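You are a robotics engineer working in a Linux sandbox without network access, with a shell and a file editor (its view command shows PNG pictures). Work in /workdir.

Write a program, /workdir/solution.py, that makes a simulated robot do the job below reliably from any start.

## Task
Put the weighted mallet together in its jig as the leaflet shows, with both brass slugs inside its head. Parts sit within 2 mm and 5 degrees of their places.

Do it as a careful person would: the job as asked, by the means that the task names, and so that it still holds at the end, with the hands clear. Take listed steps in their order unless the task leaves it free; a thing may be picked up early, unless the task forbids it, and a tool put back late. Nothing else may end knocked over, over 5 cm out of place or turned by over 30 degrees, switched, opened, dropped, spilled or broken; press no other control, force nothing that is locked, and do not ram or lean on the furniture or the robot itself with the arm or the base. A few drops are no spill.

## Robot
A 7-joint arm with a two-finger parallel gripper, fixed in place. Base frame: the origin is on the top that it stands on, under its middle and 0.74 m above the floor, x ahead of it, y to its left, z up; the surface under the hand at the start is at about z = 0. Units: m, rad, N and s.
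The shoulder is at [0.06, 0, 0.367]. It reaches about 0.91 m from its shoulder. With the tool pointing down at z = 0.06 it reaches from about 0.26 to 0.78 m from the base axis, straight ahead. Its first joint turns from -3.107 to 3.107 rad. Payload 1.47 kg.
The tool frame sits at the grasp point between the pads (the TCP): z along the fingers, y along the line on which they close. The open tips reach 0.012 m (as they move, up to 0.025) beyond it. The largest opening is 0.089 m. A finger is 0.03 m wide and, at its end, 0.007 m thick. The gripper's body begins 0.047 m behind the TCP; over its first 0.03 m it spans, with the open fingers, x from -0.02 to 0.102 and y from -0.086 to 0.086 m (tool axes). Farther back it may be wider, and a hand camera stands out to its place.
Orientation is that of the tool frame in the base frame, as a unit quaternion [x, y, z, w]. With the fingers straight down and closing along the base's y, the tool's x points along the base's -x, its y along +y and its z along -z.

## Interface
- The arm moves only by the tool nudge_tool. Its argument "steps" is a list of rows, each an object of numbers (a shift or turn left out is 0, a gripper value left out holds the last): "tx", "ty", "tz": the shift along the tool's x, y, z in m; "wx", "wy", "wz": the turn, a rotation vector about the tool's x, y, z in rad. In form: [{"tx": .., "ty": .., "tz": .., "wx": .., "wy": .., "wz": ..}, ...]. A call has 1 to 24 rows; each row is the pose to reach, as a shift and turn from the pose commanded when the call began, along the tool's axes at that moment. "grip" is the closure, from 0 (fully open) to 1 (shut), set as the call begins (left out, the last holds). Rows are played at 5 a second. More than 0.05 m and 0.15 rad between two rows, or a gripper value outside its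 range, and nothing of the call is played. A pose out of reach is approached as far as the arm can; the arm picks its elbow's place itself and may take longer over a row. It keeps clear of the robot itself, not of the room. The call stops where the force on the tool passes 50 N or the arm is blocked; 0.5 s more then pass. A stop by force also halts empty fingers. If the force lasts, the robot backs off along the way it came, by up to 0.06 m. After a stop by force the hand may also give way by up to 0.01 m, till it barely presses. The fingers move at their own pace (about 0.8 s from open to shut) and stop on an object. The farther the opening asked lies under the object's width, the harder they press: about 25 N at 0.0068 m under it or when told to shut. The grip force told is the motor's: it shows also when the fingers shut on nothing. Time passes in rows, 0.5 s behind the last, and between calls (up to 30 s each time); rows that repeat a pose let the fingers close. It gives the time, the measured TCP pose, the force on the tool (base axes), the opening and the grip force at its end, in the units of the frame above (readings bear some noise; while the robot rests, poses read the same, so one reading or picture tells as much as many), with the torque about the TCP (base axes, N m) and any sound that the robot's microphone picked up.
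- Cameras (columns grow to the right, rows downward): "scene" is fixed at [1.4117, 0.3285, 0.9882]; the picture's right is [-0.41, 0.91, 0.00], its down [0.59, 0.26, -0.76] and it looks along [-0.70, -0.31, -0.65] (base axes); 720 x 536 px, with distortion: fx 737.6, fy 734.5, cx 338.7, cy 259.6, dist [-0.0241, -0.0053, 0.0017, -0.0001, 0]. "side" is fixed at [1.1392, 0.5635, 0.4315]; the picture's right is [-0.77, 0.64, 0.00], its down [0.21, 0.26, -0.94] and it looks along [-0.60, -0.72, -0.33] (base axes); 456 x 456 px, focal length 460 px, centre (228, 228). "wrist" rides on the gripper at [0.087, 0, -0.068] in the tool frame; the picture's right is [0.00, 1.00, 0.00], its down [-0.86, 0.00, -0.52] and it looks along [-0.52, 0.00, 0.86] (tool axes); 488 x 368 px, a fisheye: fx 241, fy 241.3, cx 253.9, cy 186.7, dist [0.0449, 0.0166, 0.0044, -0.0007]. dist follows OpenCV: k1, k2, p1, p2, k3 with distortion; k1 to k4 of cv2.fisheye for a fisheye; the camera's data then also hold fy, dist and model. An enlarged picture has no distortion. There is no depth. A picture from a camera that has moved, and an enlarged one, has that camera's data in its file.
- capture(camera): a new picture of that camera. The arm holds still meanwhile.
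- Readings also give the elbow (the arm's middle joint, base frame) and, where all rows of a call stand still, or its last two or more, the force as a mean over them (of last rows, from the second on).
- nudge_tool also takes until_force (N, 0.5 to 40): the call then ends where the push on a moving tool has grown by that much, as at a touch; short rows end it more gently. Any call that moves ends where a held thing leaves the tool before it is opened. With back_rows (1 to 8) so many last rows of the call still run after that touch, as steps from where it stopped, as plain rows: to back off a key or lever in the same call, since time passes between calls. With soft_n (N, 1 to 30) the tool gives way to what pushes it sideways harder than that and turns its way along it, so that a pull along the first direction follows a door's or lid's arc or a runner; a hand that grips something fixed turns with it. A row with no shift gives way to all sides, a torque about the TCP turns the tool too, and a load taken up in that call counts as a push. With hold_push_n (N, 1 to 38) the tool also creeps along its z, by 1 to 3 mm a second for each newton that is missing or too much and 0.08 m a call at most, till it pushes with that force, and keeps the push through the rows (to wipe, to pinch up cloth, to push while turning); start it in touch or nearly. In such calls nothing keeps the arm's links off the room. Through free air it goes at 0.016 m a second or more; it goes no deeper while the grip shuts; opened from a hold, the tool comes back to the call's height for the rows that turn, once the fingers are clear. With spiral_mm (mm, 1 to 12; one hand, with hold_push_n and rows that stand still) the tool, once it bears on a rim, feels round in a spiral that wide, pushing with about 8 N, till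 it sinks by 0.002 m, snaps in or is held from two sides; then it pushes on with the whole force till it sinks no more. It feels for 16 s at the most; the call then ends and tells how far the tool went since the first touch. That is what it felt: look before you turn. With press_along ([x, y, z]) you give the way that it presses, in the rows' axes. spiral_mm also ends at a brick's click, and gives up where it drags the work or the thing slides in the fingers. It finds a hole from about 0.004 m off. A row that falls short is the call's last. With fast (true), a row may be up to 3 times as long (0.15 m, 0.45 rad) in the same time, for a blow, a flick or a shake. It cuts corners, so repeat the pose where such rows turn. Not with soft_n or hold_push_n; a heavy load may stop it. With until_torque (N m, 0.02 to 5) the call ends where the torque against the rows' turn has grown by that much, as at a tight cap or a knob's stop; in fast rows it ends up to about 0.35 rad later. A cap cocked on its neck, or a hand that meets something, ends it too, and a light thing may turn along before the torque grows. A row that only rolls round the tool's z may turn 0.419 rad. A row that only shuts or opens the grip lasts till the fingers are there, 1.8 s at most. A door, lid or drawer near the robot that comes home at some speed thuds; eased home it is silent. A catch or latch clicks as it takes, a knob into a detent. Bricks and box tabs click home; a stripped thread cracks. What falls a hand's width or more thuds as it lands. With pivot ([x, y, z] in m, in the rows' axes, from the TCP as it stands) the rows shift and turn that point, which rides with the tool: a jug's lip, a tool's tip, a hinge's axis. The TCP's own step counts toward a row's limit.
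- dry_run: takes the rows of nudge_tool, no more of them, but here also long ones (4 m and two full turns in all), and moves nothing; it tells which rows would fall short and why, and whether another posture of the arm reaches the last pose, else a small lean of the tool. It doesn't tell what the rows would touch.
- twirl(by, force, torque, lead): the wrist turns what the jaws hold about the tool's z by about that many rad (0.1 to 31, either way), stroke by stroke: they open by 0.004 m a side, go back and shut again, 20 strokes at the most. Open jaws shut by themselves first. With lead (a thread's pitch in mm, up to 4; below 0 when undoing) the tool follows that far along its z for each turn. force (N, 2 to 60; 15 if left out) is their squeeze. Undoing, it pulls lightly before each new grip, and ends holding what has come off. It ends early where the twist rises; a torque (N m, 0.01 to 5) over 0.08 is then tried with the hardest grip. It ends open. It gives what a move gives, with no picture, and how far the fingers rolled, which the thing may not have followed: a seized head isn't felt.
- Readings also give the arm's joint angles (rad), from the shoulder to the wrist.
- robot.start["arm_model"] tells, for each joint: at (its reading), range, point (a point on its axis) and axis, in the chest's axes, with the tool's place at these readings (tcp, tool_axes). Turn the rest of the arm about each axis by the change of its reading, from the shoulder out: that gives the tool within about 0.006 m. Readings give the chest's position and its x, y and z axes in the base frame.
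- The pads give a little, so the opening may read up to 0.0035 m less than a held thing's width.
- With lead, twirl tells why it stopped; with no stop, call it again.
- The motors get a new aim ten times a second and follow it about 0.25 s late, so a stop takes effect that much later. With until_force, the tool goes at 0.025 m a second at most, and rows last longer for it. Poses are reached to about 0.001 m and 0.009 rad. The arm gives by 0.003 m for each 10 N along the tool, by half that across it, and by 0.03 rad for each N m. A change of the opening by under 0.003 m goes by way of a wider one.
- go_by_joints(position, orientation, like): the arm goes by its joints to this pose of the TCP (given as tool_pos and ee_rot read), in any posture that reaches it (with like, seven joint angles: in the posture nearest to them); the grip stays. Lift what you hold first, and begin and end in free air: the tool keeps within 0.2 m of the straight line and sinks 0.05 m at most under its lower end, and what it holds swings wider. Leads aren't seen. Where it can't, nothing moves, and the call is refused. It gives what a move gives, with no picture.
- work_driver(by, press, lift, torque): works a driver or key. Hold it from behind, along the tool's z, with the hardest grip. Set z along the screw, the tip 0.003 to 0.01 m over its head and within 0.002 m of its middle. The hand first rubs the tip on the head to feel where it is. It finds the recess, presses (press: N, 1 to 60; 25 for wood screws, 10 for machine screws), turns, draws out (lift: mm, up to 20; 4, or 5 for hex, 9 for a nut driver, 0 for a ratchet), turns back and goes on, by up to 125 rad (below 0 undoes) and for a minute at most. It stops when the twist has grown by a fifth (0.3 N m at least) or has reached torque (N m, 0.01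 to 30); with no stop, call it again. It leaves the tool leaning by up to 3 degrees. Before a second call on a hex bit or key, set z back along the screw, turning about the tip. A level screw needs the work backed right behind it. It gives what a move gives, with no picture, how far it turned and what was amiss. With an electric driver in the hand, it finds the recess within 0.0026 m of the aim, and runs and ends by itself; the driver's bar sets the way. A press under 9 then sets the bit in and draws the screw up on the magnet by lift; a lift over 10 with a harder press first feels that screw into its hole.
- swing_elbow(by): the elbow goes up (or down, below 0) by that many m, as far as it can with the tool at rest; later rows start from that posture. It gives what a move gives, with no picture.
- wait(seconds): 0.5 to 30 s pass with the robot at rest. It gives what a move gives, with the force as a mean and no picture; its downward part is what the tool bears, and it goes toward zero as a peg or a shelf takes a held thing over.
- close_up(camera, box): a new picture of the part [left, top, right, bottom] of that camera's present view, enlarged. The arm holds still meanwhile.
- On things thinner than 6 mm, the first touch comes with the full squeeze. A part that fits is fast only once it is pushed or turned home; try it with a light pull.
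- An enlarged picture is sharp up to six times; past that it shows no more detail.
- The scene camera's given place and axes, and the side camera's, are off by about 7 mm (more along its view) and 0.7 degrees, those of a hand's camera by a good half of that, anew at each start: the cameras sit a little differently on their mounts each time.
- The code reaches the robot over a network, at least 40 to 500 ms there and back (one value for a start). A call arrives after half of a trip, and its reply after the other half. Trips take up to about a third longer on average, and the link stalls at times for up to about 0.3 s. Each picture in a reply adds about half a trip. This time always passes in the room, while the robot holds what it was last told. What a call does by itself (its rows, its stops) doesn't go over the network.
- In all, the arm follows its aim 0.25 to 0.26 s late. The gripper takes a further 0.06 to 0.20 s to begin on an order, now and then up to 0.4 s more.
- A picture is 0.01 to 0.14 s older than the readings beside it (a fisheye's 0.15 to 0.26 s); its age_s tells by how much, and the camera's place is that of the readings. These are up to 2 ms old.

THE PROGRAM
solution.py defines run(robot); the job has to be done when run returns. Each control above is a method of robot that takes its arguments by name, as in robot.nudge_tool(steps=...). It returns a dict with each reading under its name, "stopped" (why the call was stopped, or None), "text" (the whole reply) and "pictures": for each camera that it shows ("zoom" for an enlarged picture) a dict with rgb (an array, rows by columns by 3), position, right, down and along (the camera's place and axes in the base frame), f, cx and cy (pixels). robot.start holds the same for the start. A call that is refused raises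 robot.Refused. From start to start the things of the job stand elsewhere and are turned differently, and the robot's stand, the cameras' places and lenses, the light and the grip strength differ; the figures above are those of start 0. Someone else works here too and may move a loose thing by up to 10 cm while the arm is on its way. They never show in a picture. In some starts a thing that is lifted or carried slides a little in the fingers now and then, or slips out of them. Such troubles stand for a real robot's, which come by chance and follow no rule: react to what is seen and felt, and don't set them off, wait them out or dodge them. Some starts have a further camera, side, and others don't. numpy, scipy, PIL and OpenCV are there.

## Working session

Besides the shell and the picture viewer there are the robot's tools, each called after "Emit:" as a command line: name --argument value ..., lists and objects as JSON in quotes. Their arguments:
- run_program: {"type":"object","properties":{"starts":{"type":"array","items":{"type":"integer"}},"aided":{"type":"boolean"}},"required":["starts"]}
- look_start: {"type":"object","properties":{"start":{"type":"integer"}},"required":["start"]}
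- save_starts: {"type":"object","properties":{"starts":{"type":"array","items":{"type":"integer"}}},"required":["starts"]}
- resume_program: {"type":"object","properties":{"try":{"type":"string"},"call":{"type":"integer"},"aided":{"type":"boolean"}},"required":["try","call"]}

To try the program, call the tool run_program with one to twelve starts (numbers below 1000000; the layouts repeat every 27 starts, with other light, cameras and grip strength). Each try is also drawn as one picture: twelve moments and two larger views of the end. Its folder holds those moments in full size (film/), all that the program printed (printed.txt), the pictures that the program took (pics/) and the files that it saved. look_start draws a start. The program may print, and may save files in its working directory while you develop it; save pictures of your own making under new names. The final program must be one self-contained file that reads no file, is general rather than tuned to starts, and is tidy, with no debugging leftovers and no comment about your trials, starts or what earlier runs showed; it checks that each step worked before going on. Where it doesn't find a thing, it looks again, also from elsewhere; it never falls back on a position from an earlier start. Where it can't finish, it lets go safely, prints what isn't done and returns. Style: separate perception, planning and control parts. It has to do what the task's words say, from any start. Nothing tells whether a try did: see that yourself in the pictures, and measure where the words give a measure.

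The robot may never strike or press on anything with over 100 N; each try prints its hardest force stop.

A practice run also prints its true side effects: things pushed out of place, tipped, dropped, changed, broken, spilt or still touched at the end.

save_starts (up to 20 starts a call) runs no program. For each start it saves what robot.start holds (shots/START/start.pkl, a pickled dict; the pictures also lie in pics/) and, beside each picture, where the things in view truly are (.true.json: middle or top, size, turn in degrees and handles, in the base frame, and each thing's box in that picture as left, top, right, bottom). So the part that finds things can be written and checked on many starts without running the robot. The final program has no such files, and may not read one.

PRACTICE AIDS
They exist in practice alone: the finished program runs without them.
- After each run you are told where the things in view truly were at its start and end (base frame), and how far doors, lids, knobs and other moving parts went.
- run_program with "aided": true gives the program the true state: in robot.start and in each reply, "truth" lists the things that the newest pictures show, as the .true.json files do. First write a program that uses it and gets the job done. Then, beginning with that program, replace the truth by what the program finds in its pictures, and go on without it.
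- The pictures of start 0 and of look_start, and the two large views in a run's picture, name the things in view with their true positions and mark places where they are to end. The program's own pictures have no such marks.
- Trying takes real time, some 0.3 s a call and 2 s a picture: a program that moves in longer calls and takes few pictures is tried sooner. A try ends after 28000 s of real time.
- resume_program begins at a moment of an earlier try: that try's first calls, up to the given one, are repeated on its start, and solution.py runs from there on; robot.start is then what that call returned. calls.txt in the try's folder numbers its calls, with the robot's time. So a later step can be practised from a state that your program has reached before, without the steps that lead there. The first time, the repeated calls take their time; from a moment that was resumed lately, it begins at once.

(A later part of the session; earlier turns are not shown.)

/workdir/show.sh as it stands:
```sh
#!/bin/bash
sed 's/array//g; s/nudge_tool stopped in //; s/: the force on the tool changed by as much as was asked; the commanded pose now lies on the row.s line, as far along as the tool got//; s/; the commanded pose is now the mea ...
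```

```bash
cd /workdir && ls && ./show.sh 034_start66 200 | tail -120
```

```text
all_src.py
body.py
build.sh
colors.py
debug.py
dev.py
ed.py
exp_head.py
exphead.py
geo.py
lay.py
lint.py
measure.py
mkresume.py
mont.py
pics
relog.py
rodcases.pkl
runs
shots
show.sh
slugcases.pkl
solution.py
src
start0
sum.sh
t_bias.py
t_blk.py
t_dbg.py
t_fal.py
t_fal2.py
t_far.py
t_find.py
t_gap.py
t_h.py
t_hb.py
t_held.py
t_hfit.py
t_hs.py
t_hv.py
t_m.py
t_misc.py
t_plan.py
t_rod.py
t_rod2.py
t_rod3.py
t_sl2.py
t_slide.py
t_slug.py
t_slug2.py
t_slug3.py
t_tip.py
t_v.py
v
5 11s sight True sup 0.95 n 258 0. 1.1 -1.9 -1.3 2.7 1.6 jig 227.9 167.9 -89.83 doubt 12.0
14 11s scan wrist cpu 5.6 +cheek0.15 0.313 e 2.3 -2.1 -0. +cheek0.034 0.487 e 2.5 -2.8 -0. +core0.159 0.497 e 2.9 -2.5 -0. +handle0.704 -0.602 e 360.6 -1156. -0. +slug0.167 -0.164 e 3.1 -3.2 -0.5
14 11s backdrop True sup 0.55 n 437 leaflet 95.5 312.1 8 e -0.7 -0.6 0. wall 0.467 1 cpu 4.6
19 32s sight True sup 0.92 n 238 -2.5 1.9 -1.4 -0.1 0.9 3.2 jig 225.4 170.4 -89.92 doubt 2.5
22 32s scan wrist cpu 2.3 +dowel0.29 -0.199 e 1.2 -0.3 0. +dowel0.282 -0.24 e 1.3 -0.5 0. +dowel0.274 -0.282 e1.4 0.2 0. +dowel0.267 -0.323 e1.6 0.1 0. +core0.244 0.524 e-0.6 2.9 -0. +slug-0.027 -0.17
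28 44s sight True sup 0.90 n 173 -2.1 2.4 -0.9 1. -0.3 1.8 jig 225.1 170.6 -89.88 doubt 1.9
32 50s sight True sup 0.97 n 254 -2.1 2.5 -1. 1.1 -0.1 2. jig 225.1 170.5 -89.89 doubt 1.8
32 50s backdrop True sup 0.89 n 389 leaflet 97.3 314.4 8 e None wall 0.457 1 cpu 5.1
36 59s sight True sup 0.87 n 261 -3.6 2.5 -0.8 1.2 1.7 -5.2 jig 224.4 170.6 -89.45 doubt 1.5
40 65s sight True sup 0.93 n 275 -3.2 2.9 -1. 1.8 1.5 -3.5 jig 224.6 170.5 -89.55 doubt 1.0
44 70s sight True sup 0.93 n 247 -2.4 3.1 -0.8 2. 0.4 -0.1 jig 224.8 170.2 -89.75 doubt 0.9
50 80s measure True sup 0.98 n 440 e -1. 1.2 -0. 
56 94s take cheek True tilt 20 w 56.0 cost 0.3 
61 98s held sup 0.84 n 440 -0.3 -0.5 1.1 1.4 e -0.1 0.6 -0.9
65 101s held sup 0.95 n 446 -0.3 0. -0.6 -0.6 e -1.1 0.8 -0.3
69 106s held sup 0.95 n 386 -0.3 0.1 0.3 0.3 e -0.2 0.1 -0.3
69 106s release at 0.1 -0. 19.7 F -0.7 0.3 -0.3
73 111s seated cheek True sup 0.98 n 413 0.4 0.2 -0.4 3.5 -1.3 2.3
79 122s measure True sup 1.00 n 77 e 0.1 0.4 -0. 
85 135s take dowel True tilt 10 w 9.9 cost 0.5 
92 146s stop row 7 F 0.0 0.2 0.0
96 152s release at -18.2 -37.3 39.9 F -3.9 -1.4 6.4
99 157s seated dowel True sup 1.00 n 80 0.2 0.3 0.5 -2.4 0.9 0. 
105 168s measure True sup 0.97 n 80 e 0.5 0.2 -0. 
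111 181s take dowel True tilt 20 w 9.9 cost 0.5 
118 192s release at 17.9 -37.5 40. F -2. -1.1 7.9
121 196s seated dowel True sup 1.00 n 82 0.1 1.1 -0.2 -5.7 6.7 0. 
127 204s measure True sup 0.99 n 77 e -0.2 0.7 -0. 
133 216s take dowel True tilt 10 w 10.3 cost 0.5 
140 227s stop row 9 F 0.3 -0.4 0.1
144 234s release at -19.4 38.6 39.8 F 0.2 0. 0.7
147 238s seated dowel True sup 1.00 n 81 -0.8 1.3 0.7 -0.9 2.1 0. 
153 246s measure True sup 1.00 n 77 e -0.2 0.4 -0. 
159 258s take dowel True tilt 10 w 9.9 cost 0.5 
166 272s release at 17.9 38.5 39.7 F -1. -1.5 3.3
169 276s seated dowel True sup 1.00 n 82 -0.3 1.3 0.7 -1.5 5.5 0. 
175 284s measure True sup 0.99 n 349 e -0.1 0.1 -0. 
181 297s take core True tilt 20 w 55.9 cost 0.5 
185 302s held sup 0.75 n 260 -0.4 -0.5 0.4 6.9 e -0.9 0.7 -0.3
188 304s held sup 0.76 n 263 -0.1 0. -0.2 0.8 e -0.4 0.3 -0.2
190 312s stop row 24 F -0.1 0.2 -0.6
191 312s held sup 0.78 n 200 -0.3 -0.4 0.1 13.9 e -0.2 0.1 0.2
192 313s stop row 1 F -0.4 -1.1 0.3
193 315s stop row 2 F -0.1 -0.4 3.5
195 317s stop row 2 F 0.8 0.0 -1.4
195 317s release at -0.5 -38.7 40.3 F 0.8 0. -1.4
198 321s seated core True sup 0.92 n 255 0.6 0.6 -0.5 1.5 -0.4 8. 
204 329s measure True sup 0.98 n 368 e 0.4 0. -0. 
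210 342s take core True tilt 10 w 56.2 cost 0.4 
214 347s held sup 0.94 n 265 -0.6 -0.3 0.3 9.6 e -0.5 0.2 -0.4
217 349s held sup 0.93 n 269 -0.2 -0.3 0.4 1.2 e -0.9 -0.1 -0.1
221 358s held sup 0.80 n 223 0.3 0.2 0. 3.9 e -0.6 0.7 -0.2
221 358s release at -0.4 39.6 39.8 F -2. -0.9 3.4
224 362s seated core True sup 0.90 n 286 0.3 0.3 -0.5 -0.7 4.8 3.7
230 371s measure True sup 0.73 n 118 e -0.5 0.4 -0.5
236 383s take slug True tilt 30 w 17.9 cost 0.7 
243 396s release at -0.8 -38. 52.3 F 0.2 0.2 -0.3
246 398s seated slug False
251 404s seated slug True
259 418s measure True sup 0.95 n 115 e -0.1 0.5 -0.5
265 430s take slug True tilt 30 w 17.4 cost 0.9 
267 434s stop go_by_joints the held thing left the tool F 0.2 -0.2 -0.3
267 434s !! left slug: the slug has left the fingers
268 435s stop go_by_joints the held thing left the tool F 0.1 0.4 -0.5
268 435s !! left slug: the arm was stopped the held thing left the tool
272 441s suspects wrist slug 0.179 -0.187
286 459s fallen slug True sup 0.98 n 165 jig 356.2 -47.3 9. tilt 90 e 0.1 0.8 0. true tilt 90 cpu 2.7
286 459s detour slug True cpu 25
291 496s scan wrist cpu 0.3 +slug0.179 -0.186LYING e0.1 0.8 0. 
292 496s measure True sup 0.80 n 119 e -0. 1.1 0. 
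298 508s take slug True tilt 30 w 17.4 cost 0.9 
304 520s release at 530. -45.7 15.4 F -0.1 0.2 -1.5
306 523s !! left slug: the slug could not be taken
311 535s scan wrist cpu 0.2 +slug0.182 -0.358 e 0.3 1. -0.5
312 535s measure True sup 0.71 n 113 e 0. 0.5 -0.5
318 547s take slug True tilt 20 w 18.0 cost 0.8 
326 560s release at -1. 39.5 52.4 F -0.2 0.8 -0.6
329 563s seated slug False
334 569s seated slug True
334 569s detour handle False cpu 1
334 569s !! handle: there is no way to take the handle
335 569s scan scene cpu 0.6 -handle
335 569s suspects scene handle 0.029 -0.49
351 606s fallen handle False sup 0.14 n 302 jig 612. -257.6 82.2 tilt 32 e -373.1 -996.9 70.2 true tilt 0 cpu 6.2
355 618s fallen handle False sup 0.12 n 420 jig 630.6 -266.1 53.3 tilt 52 e -381.5 -1015.7 41.3 true tilt 0 cpu 7.9
357 618s scan side cpu 1.1 +handle0.21 0.784 e-132.6 230.3 0. 
357 618s suspects side handle 0.355 0.575
357 618s detour handle True cpu 10
368 663s measure True sup 0.51 n 122 e -154. 228.2 0. 
374 676s !! handle: the fingers did not close on the handle
380 684s scan wrist cpu 1.3 +handle0.345 0.554 e 1.7 0.3 -0. -handle
380 684s suspects wrist handle -0.094 0.298
386 701s measure True sup 0.99 n 214 e -0.7 -0.7 0. 
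392 713s take handle True tilt 50 w 27.6 cost 0.9 
393 717s stop go_by_joints the held thing left the tool F -0.3 -0.2 0.2
393 717s SOUND heard thud
393 717s !! handle: the handle has left the fingers
397 722s suspects wrist handle 0.062 0.769 0.306 0.536 -0.103 0.23 -0.106 0.841
410 741s fallen handle False sup 0.52 n 307 jig -606.8 -197.6 2.7 tilt 30 e -286.4 222.1 -9.3 true tilt 0 cpu 4.6
414 752s fallen handle False sup 0.43 n 372 jig -599. -266.5 14.6 tilt 86 e -355.4 214. 2.6 true tilt 0 cpu 7.1
426 777s fallen handle False sup 0.31 n 298 jig -336.7 64.5 21.2 tilt 5 e -23.2 -46.8 9.2 true tilt 0 cpu 5.5
431 791s fallen handle True sup 0.96 n 429 jig -383.6 87.5 12. tilt 0 e -0.4 0.2 0. true tilt 0 cpu 7.0
435 810s scan wrist cpu 0.0 +handle0.311 0.554 e-0.4 0.2 0. 
436 810s measure True sup 0.98 n 220 e -1.3 0.2 0. 
442 822s take handle True tilt 50 w 27.6 cost 1.5 
449 831s held sup 0.93 n 146 -1.7 -0.1 1.7 11.5 e -0.3 0.3 -1.6
453 834s held sup 0.93 n 149 0.2 -0.1 -0.1 1.8 e 0.1 0.2 -1.8
457 840s held sup 0.93 n 147 -0.4 0. -0.1 4.1 e -0.2 0.8 -2.5
462 847s release at 102. -0.1 39.6 F -0.5 1.3 -0.3
466 851s seated handle True sup 1.00 n 207 -0. -0.7 -0.1 0.6 0. 4.6
473 861s measure True sup 0.96 n 440 e -1.1 0.5 -0. 
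479 874s take cheek True tilt 20 w 55.8 cost 0.4 
484 879s held sup 0.83 n 433 -0.4 -0.3 1.5 1.2 e -0.7 0.5 -0.6
488 882s held sup 0.80 n 444 0.2 -0.3 -0. -0.7 e -0.1 0.8 -0.2
492 888s held sup 0.67 n 336 -0.2 -0. -0.1 3.3 e -0.6 0.8 -0.2
493 893s stop row 2 F -0.6 0.2 1.0
493 893s release at 0.3 -0.2 60. F -0.6 0.2 1. 
497 896s seated cheek True sup 0.72 n 377 0.3 -0. -0.3 0.8 -1.2 -0.8
501 902s !! The mallet is put together.
501 902s end real 1048 cpu 199
```

```bash
cd /workdir && ls runs/ | tail -15; ls runs/034_start66/pics | wc -l; ls runs/034_start66/pics | sed -n 1,400p | tr '\n' ' ' | head -c 6000; cat runs/034_start66/calls.txt | sed -n 355,382p | cut -c1-200
```

```text
031_start36
032_start36
033_start5
034_start14
034_start16
034_start32
034_start36
034_start54
034_start55
034_start56
034_start57
034_start61
034_start62
034_start65
034_start66
278
000_scene.json 000_scene.png 000_side.json 000_side.png 000_wrist.json 000_wrist.png 005_wrist.json 005_wrist.png 006_zoom.json 006_zoom.png 007_zoom.json 007_zoom.png 008_zoom.json 008_zoom.png 009_zoom.json 009_zoom.png 011_zoom.json 011_zoom.png 012_zoom.json 012_zoom.png 013_zoom.json 013_zoom.png 014_zoom.json 014_zoom.png 015_zoom.json 015_zoom.png 016_zoom.json 016_zoom.png 022_wrist.json 022_wrist.png 023_zoom.json 023_zoom.png 024_zoom.json 024_zoom.png 026_zoom.json 026_zoom.png 027_zoom.json 027_zoom.png 033_wrist.json 033_wrist.png 034_zoom.json 034_zoom.png 038_wrist.json 038_wrist.png 039_zoom.json 039_zoom.png 043_wrist.json 043_wrist.png 044_zoom.json 044_zoom.png 048_wrist.json 048_wrist.png 049_zoom.json 049_zoom.png 053_wrist.json 053_wrist.png 054_zoom.json 054_zoom.png 060_wrist.json 060_wrist.png 061_zoom.json 061_zoom.png 074_zoom.json 074_zoom.png 075_wrist.json 075_wrist.png 079_zoom.json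 079_zoom.png 080_wrist.json 080_wrist.png 084_zoom.json 084_zoom.png 085_wrist.json 085_wrist.png 088_zoom.json 088_zoom.png 089_wrist.json 089_wrist.png 095_wrist.json 095_wrist.png 096_zoom.json 096_zoom.png 121_zoom.json 121_zoom.png 127_wrist.json 127_wrist.png 128_zoom.json 128_zoom.png 146_zoom.json 146_zoom.png 152_wrist.json 152_wrist.png 153_zoom.json 153_zoom.png 176_zoom.json 176_zoom.png 181_wrist.json 181_wrist.png 182_zoom.json 182_zoom.png 200_zoom.json 200_zoom.png 206_wrist.json 206_wrist.png 207_zoom.json 207_zoom.png 218_zoom.json 218_zoom.png 221_zoom.json 221_zoom.png 224_zoom.json 224_zoom.png 232_zoom.json 232_zoom.png 237_wrist.json 237_wrist.png 238_zoom.json 238_zoom.png 249_zoom.json 249_zoom.png 252_zoom.json 252_zoom.png 257_zoom.json 257_zoom.png 260_zoom.json 260_zoom.png 265_wrist.json 265_wrist.png 266_zoom.json 266_zoom.png 284_zoom.json 284_zoom.png 288_wrist.json 288_wrist.png 289_zoom.json 289_zoom.png 296_wrist.json 296_wrist.png 297_zoom.json 297_zoom.png 311_wrist.json 311_wrist.png 315_wrist.json 315_wrist.png 316_zoom.json 316_zoom.png 319_wrist.json 319_wrist.png 320_zoom.json 320_zoom.png 325_wrist.json 325_wrist.png 326_zoom.json 326_zoom.png 332_wrist.json 332_wrist.png 333_zoom.json 333_zoom.png 353_wrist.json 353_wrist.png 354_zoom.json 354_zoom.png 372_zoom.json 372_zoom.png 376_wrist.json 376_wrist.png 377_zoom.json 377_zoom.png 378_scene.json 378_scene.png 384_wrist.json 384_wrist.png 385_zoom.json 385_zoom.png 389_wrist.json 389_wrist.png 390_zoom.json 390_zoom.png 393_wrist.json 393_wrist.png 394_zoom.json 394_zoom.png 398_wrist.json 398_wrist.png 399_zoom.json 399_zoom.png 400_side.json 400_side.png 401_zoom.json 401_zoom.png 412_wrist.json 412_wrist.png 413_zoom.json 413_zoom.png 424_wrist.json 424_wrist.png 425_zoom.json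 425_zoom.png 431_wrist.json 431_wrist.png 432_zoom.json 432_zoom.png 443_wrist.json 443_wrist.png 446_wrist.json 446_wrist.png 447_zoom.json 447_zoom.png 452_wrist.json 452_wrist.png 453_zoom.json 453_zoom.png 456_wrist.json 456_wrist.png 457_zoom.json 457_zoom.png 460_wrist.json 460_wrist.png 461_zoom.json 461_zoom.png 464_wrist.json 464_wrist.png 465_zoom.json 465_zoom.png 469_wrist.json 469_wrist.png 470_zoom.json 470_zoom.png 473_wrist.json 473_wrist.png 474_zoom.json 474_zoom.png 478_wrist.json 478_wrist.png 479_zoom.json 479_zoom.png 483_wrist.json 483_wrist.png 484_zoom.json 484_zoom.png 497_zoom.json 497_zoom.png 498_wrist.json 498_wrist.png 501_zoom.json 501_zoom.png 502_wrist.json 502_wrist.png 505_zoom.json 505_zoom.png 506_wrist.json 506_wrist.png 514_zoom.json 514_zoom.png 515_wrist.json 515_wrist.png 522_wrist.json 522_wrist.png 523_zoom.json 523_zoom.png 533_zoom.json 533_zoom.png 534_wrist.json 534_wrist.png 537_zoom.json 537_zoom.png 538_wrist.json 538_wrist.png 541_zoom.json 541_zoom.png 542_wrist.json 542_wrist.png 546_zoom.json 546_zoom.png 547_wrist.json 547_wrist.png 552_wrist.json 552_wrist.png 355 618.7 s close_up
356 627.0 s capture
357 628.0 s close_up
358 647.9 s nudge_tool
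359 651.0 s go_by_joints
360 652.5 s go_by_joints
361 655.2 s go_by_joints
362 656.6 s go_by_joints
363 658.4 s go_by_joints
364 660.1 s go_by_joints
365 661.8 s go_by_joints
366 663.1 s wait
367 663.4 s capture
368 664.1 s close_up
369 665.3 s dry_run
370 667.5 s nudge_tool
371 671.4 s nudge_tool
372 672.8 s nudge_tool
373 674.4 s nudge_tool
374 675.9 s nudge_tool
375 678.5 s nudge_tool
376 681.2 s go_by_joints
377 682.5 s wait
378 684.0 s nudge_tool
379 684.3 s capture
380 685.4 s close_up
381 692.4 s nudge_tool
382 696.2 s go_by_joints
```

```bash
cd /workdir && wc -l src/* && cat src/i_job.py
```

```text
   168 src/a_geometry.py
   248 src/b_models.py
   272 src/c_vision.py
   395 src/d_finding.py
   244 src/e_eyes.py
   167 src/f_kinematics.py
   321 src/g_planning.py
   356 src/h_control.py
   269 src/i_job.py
  2440 total
# =============================================================================
# The job
# =============================================================================

@dataclass(eq=False)
class Step:
    """One part of the mallet."""
    name: str
    shape: Shape
    place: tuple            # in the jig's frame
    depth: float            # how deep the hand puts it in
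    force: float            # how hard it may be pushed
    mate: Shape = None      # what it joins
    drop: float = 0.0       # how far it slides on by itself


SIDES = (('right', -1), ('left', 1))
CORE_Y = HOLE_Y + 0.0004    # the cores are set at the outer end of their play, which leaves the handle most room
STEPS = [Step('lower cheek', CHEEK, (0, 0, 0.02), 0.008, 10),
         *(Step(f'{end} {side} dowel', DOWEL, (a * HOLE_X, b * HOLE_Y, 0.04), 0.016, 14, CHEEK)
           for side, b in SIDES for end, a in (('front', -1), ('rear', 1))),
         *(Step(f'{side} core', CORE, (0, b * CORE_Y, 0.04), 0.04, 12, CHEEK) for side, b in SIDES),
         *(Step(f'{side} slug', SLUG, (0, b * CORE_Y, 0.0395), 0.011, 10, CORE, drop=0.013) for side, b in SIDES),
         Step('handle', HANDLE, (NECK_TO_MIDDLE, 0, 0.04), 0.024, 14),
         Step('upper cheek', CHEEK, (0, 0, 0.06), 0.016, 15)]
TALLEST_PART = 0.068
MATE_PLAY = 0.0007


class Scout:
    """Takes the hand's camera to where it sees what is wanted."""

    def __init__(self, hand):
        self.hand, self.arm, self.eyes, self.planner, self.world = hand, hand.arm, hand.eyes, hand.planner, hand.world

    def look_at(self, point, heights, unlike=()):
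        """Goes to where the camera sees the point, turned away from the poses in unlike; gives the view or None."""
        def cost(lookout):
            turned = min([gap(lookout.pose, pose)[1] for pose in unlike] + [1.6])
            return lookout.cost + 0.6 * distance_of(self.arm.joints, lookout.joints) - 3 * turned

        for lookout in sorted(self.planner.lookouts(point, heights), key=cost)[:4]:
            with suppress(OutOfReach):
                self.hand.travel(lookout.pose, lookout.joints)
                if self.arm.opening < FULL_OPENING - 0.005:
                    self.arm.set_opening(FULL_OPENING)
                return self.eyes.wide()
        return None

    def look_round(self, point, heights, count):
        """Views of a point from several sides."""
        visited = []
        for _ in range(count):
            view = self.look_at(point, heights, visited)
            if view is None:
                return
            visited.append(self.arm.pose)
            yield view

    def survey(self):
        """Finds the jig and what stands round it, and learns how the hand's camera sits."""
        world, eyes, arm = self.world, self.eyes, self.arm
        self.hand.move([shifted(arm.pose, Z * max(0.335 - arm.pose[2, 3], 0.0))], 0.02)
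        if world.jig is None:
            self._spot_jig()
        is_plain, views = eyes.spot_backdrop(eyes.overviews), []
        for view in self.look_round(moved(world.jig, (0.06, 0, 0.02)), (0.4, 0.45), 4):
            eyes.sight_jig(view)
            eyes.scan(eyes.corrected(view))
            views.append(view)
            is_plain = is_plain or eyes.spot_backdrop(eyes.overviews + [eyes.corrected(view) for view in views])
        eyes.overviews += [eyes.corrected(view) for view in views]
        is_plain = eyes.spot_backdrop(views + [eyes.first['scene']])
        world.backdrop_doubt, world.cruise_level = 0.008 if is_plain else 0.03, TALLEST_PART + 0.004
        for view in self.look_round(moved(world.jig, (0, 0, 0.02)), (0.19,), 3):
            eyes.sight_jig(view)
            eyes.scan(eyes.corrected(view))
        if eyes.mount_doubt > 0.002:
            raise Trouble('the jig could not be measured')

    def _spot_jig(self):
        """Finds the jig in the first pictures or, failing that, from high above the bench."""
        eyes = self.eyes
        if eyes.spot_jig(eyes.overviews):
            return
        for angle in np.array([0, 45, -45, 90, -90]) * DEG:
            view = self.look_at(moved(flat_pose(*SHOULDER[:2], 0, angle), 0.42 * X), (0.42, 0.47))
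            if view and eyes.spot_jig([view, eyes.wide('scene')]):
                return
        raise Trouble('the jig is not to be seen')

    def find(self, shape):
        """The loose parts of this shape, those nearest to the jig's head first; searches if none is known."""
        world = self.world
        if not world.loose_of(shape):
            places = [thing.position for thing in world.gone if thing.shape is shape]
            self.search(shape, places[-1] if places else world.jig[:3, 3])
        return sorted(world.loose_of(shape), key=lambda thing: np.linalg.norm(thing.position - world.jig[:3, 3]))

    def search(self, shape, start):
        """Looks for one more part of this shape, first about the start and then all over the bench."""
        world, eyes = self.world, self.eyes
        missing, examined = world.missing(shape), []
        for view in self._sweep(start * (1, 1, 0) + Z * 0.015, 0.3 if shape is HANDLE else 0.25):
            eyes.scan(view)
            for place in eyes.suspects(shape, view)[:3]:
                if world.missing(shape) == missing and all(np.linalg.norm(place - other) > 0.03 for other in examined):
                    examined.append(place)
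                    self.examine(shape, place)
            if world.missing(shape) < missing:
                return
        raise Trouble(f'the {shape.name} is not to be seen')

    def _sweep(self, start, height):
        """Views of the start from two sides, those of the fixed cameras, and then views of the rest of the bench."""
        unseen = self.eyes.bench_points()
        views = itertools.chain(self.look_round(start, (height, height + 0.08), 2),
                                (self.eyes.wide(camera) for camera in self.eyes.first if camera != 'wrist'))
        for _ in range(40):
            view = next(views, None)
            if view is None and len(unseen):
                point = unseen[np.linalg.norm(unseen - start, axis=1).argmin()]
                unseen = unseen[np.linalg.norm(unseen - point, axis=1) > 0.05]
                view = self.look_at(point, (0.25, 0.33))
            if view and len(unseen):
                is_close = np.linalg.norm(unseen - view.eye, axis=1) < 0.45
                unseen = unseen[~(is_close & view.shows(unseen, self.world.blinds(), border=25))]
            if view:
                yield view

    def examine(self, shape, place):
        """Looks from several sides at what may be a part; if it is one, it is entered."""
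        views = []
        for _ in self.look_round(place, (0.25, 0.32) if shape is HANDLE else (0.19, 0.26), 4):
            views += filter(None, [self.eyes.around(shape, place)])
            thing = self.eyes.fallen(shape, place, views) if len(views) > 2 else None
            if thing:
                self.world.loose.append(thing)
                return


class Job:
    def __init__(self, robot):
        self.world, arm = World(), Arm(robot)
        kinematics = Kinematics(robot.start)
        self.eyes = Eyes(robot, arm, kinematics, self.world)
        self.planner = Planner(kinematics, self.world)
        self.hand = Hand(arm, self.eyes, self.planner, self.world)
        self.scout = Scout(self.hand)
        self.done = {}          # for each step that is done, its part

    def run(self):
        self.persist('jig', self.scout.survey, tries=3)
        for step in STEPS:
            self.persist(step.name, lambda: self.build(step))

    def persist(self, name, action, tries=10):
        for _ in range(tries):
            try:
                self.hand.back_out()
                return action()
            except Trouble as trouble:
                print(f'{name}: {trouble}')
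        raise Trouble(f'gave up on the {name}')

    def finish(self):
        """Leaves the hand empty and clear of the work."""
        with suppress(Trouble):
            self.persist('hand', self._clear_hand, tries=3)
        left = [step.name for step in STEPS if step not in self.done]
        print(f'Not done: {", ".join(left)}.' if left else 'The mallet is put together.')

    def _clear_hand(self):
        if self.hand.load:
            self.hand.lay_aside()
        if self.world.jig is not None:
            self.scout.look_at(moved(self.world.jig, (0.06, 0, 0.02)), (0.3, 0.4))

    def seat_of(self, step):
        return self.world.jig @ pose_of(step.place)

    def berth_of(self, step):
        """Where the hand lets go of a part: at its seat, moved by as much as its mate was seen to be."""
        leads = [thing.position - self.seat_of(other)[:3, 3] for other, thing in self.done.items()
                 if other.shape is step.mate and other.place[1] * step.place[1] >= 0]
        lead = np.clip(sum(leads, np.zeros(3)), -MATE_PLAY, MATE_PLAY) * (1, 1, 0)
        return Berth(shifted(self.seat_of(step), lead + Z * step.drop), step.depth + ENTRY_GAP)

    def build(self, step):
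        """Puts one part in, and ends only when it has been seen to be home."""
        if self.world.fallen:
            self.account_for(self.world.fallen, step)
        if step in self.done:
            return
        berth = self.berth_of(step)
        if not self.hand.load:
            self.fetch(step.shape, berth)
        if not self.hand.insert(step, berth):
            self.hand.lay_aside()
            raise Trouble(f'the {step.shape.name} does not go in as it is held')
        if not self.confirm(step):
            self.world.fallen = Thing(step.shape, self.seat_of(step))
            self.account_for(self.world.fallen, step)
        if step not in self.done:
            raise Trouble(f'the {step.shape.name} is not home')

    def confirm(self, step):
        """Looks whether a step's part is home; if so, the step is done."""
        pose = self.eyes.seated(step.shape, self.seat_of(step))
        if pose is not None:
            self.enter(step, Thing(step.shape, pose))
        return pose is not None

    def enter(self, step, thing):
        self.done[step], self.world.fallen = thing, None
        self.world.built.append(thing)

    def account_for(self, fallen, step):
        """Finds a part that has left the hand: in a seat that is open to it, or else lying somewhere."""
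        world, shape = self.world, fallen.shape
        alike = itertools.takewhile(lambda other: other.shape is shape, STEPS[STEPS.index(step):])
        near = [other for other in alike if other not in self.done and gap(self.seat_of(other), fallen.pose)[0] < 0.13]
        if near:
            middle = np.mean([self.seat_of(other)[:3, 3] for other in near], 0)
            for _ in self.scout.look_round(middle, (0.17, 0.22), 3):
                if any(self.confirm(other) for other in near):
                    return
        known = world.loose_of(shape)
        self.scout.search(shape, fallen.position)
        world.fallen = None
        thing = next(thing for thing in world.loose_of(shape) if thing not in known)
        for other in near:
            if is_home(shape, thing.pose, self.seat_of(other)):
                world.loose.remove(thing)
                self.enter(other, thing)

    def fetch(self, shape, berth):
        """Ends with a part of this shape in the hand, held so that it can be put down at the berth."""
        for _ in range(6):
            thing, pick, spot = self.choose(shape, berth)
            if self.hand.take(thing, pick):
                if not spot:
                    return
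                if not self.hand.put_down(spot):
                    self.hand.lay_aside()
                    break
        raise Trouble(f'the {shape.name} could not be taken')

    def choose(self, shape, berth):
        """A part, the way to take it, and the spot on which it has to be taken anew, if it has."""
        for thing in self.scout.find(shape):
            plan, spot = self.planner.move(thing, berth), None
            if not plan:
                plan, spot = self.planner.detour(thing, berth, self.eyes.is_bench)
            if plan:
                return thing, plan[0], spot
        self.planner.barred.clear()
        self.world.forget(self.scout.find(shape)[0])
        raise Trouble(f'there is no way to take the {shape.name}')


def run(robot):
    job = Job(robot)
    try:
        job.run()
    except Trouble as trouble:
        print(f'Stopped: {trouble}.')
    finally:
        job.finish()
```

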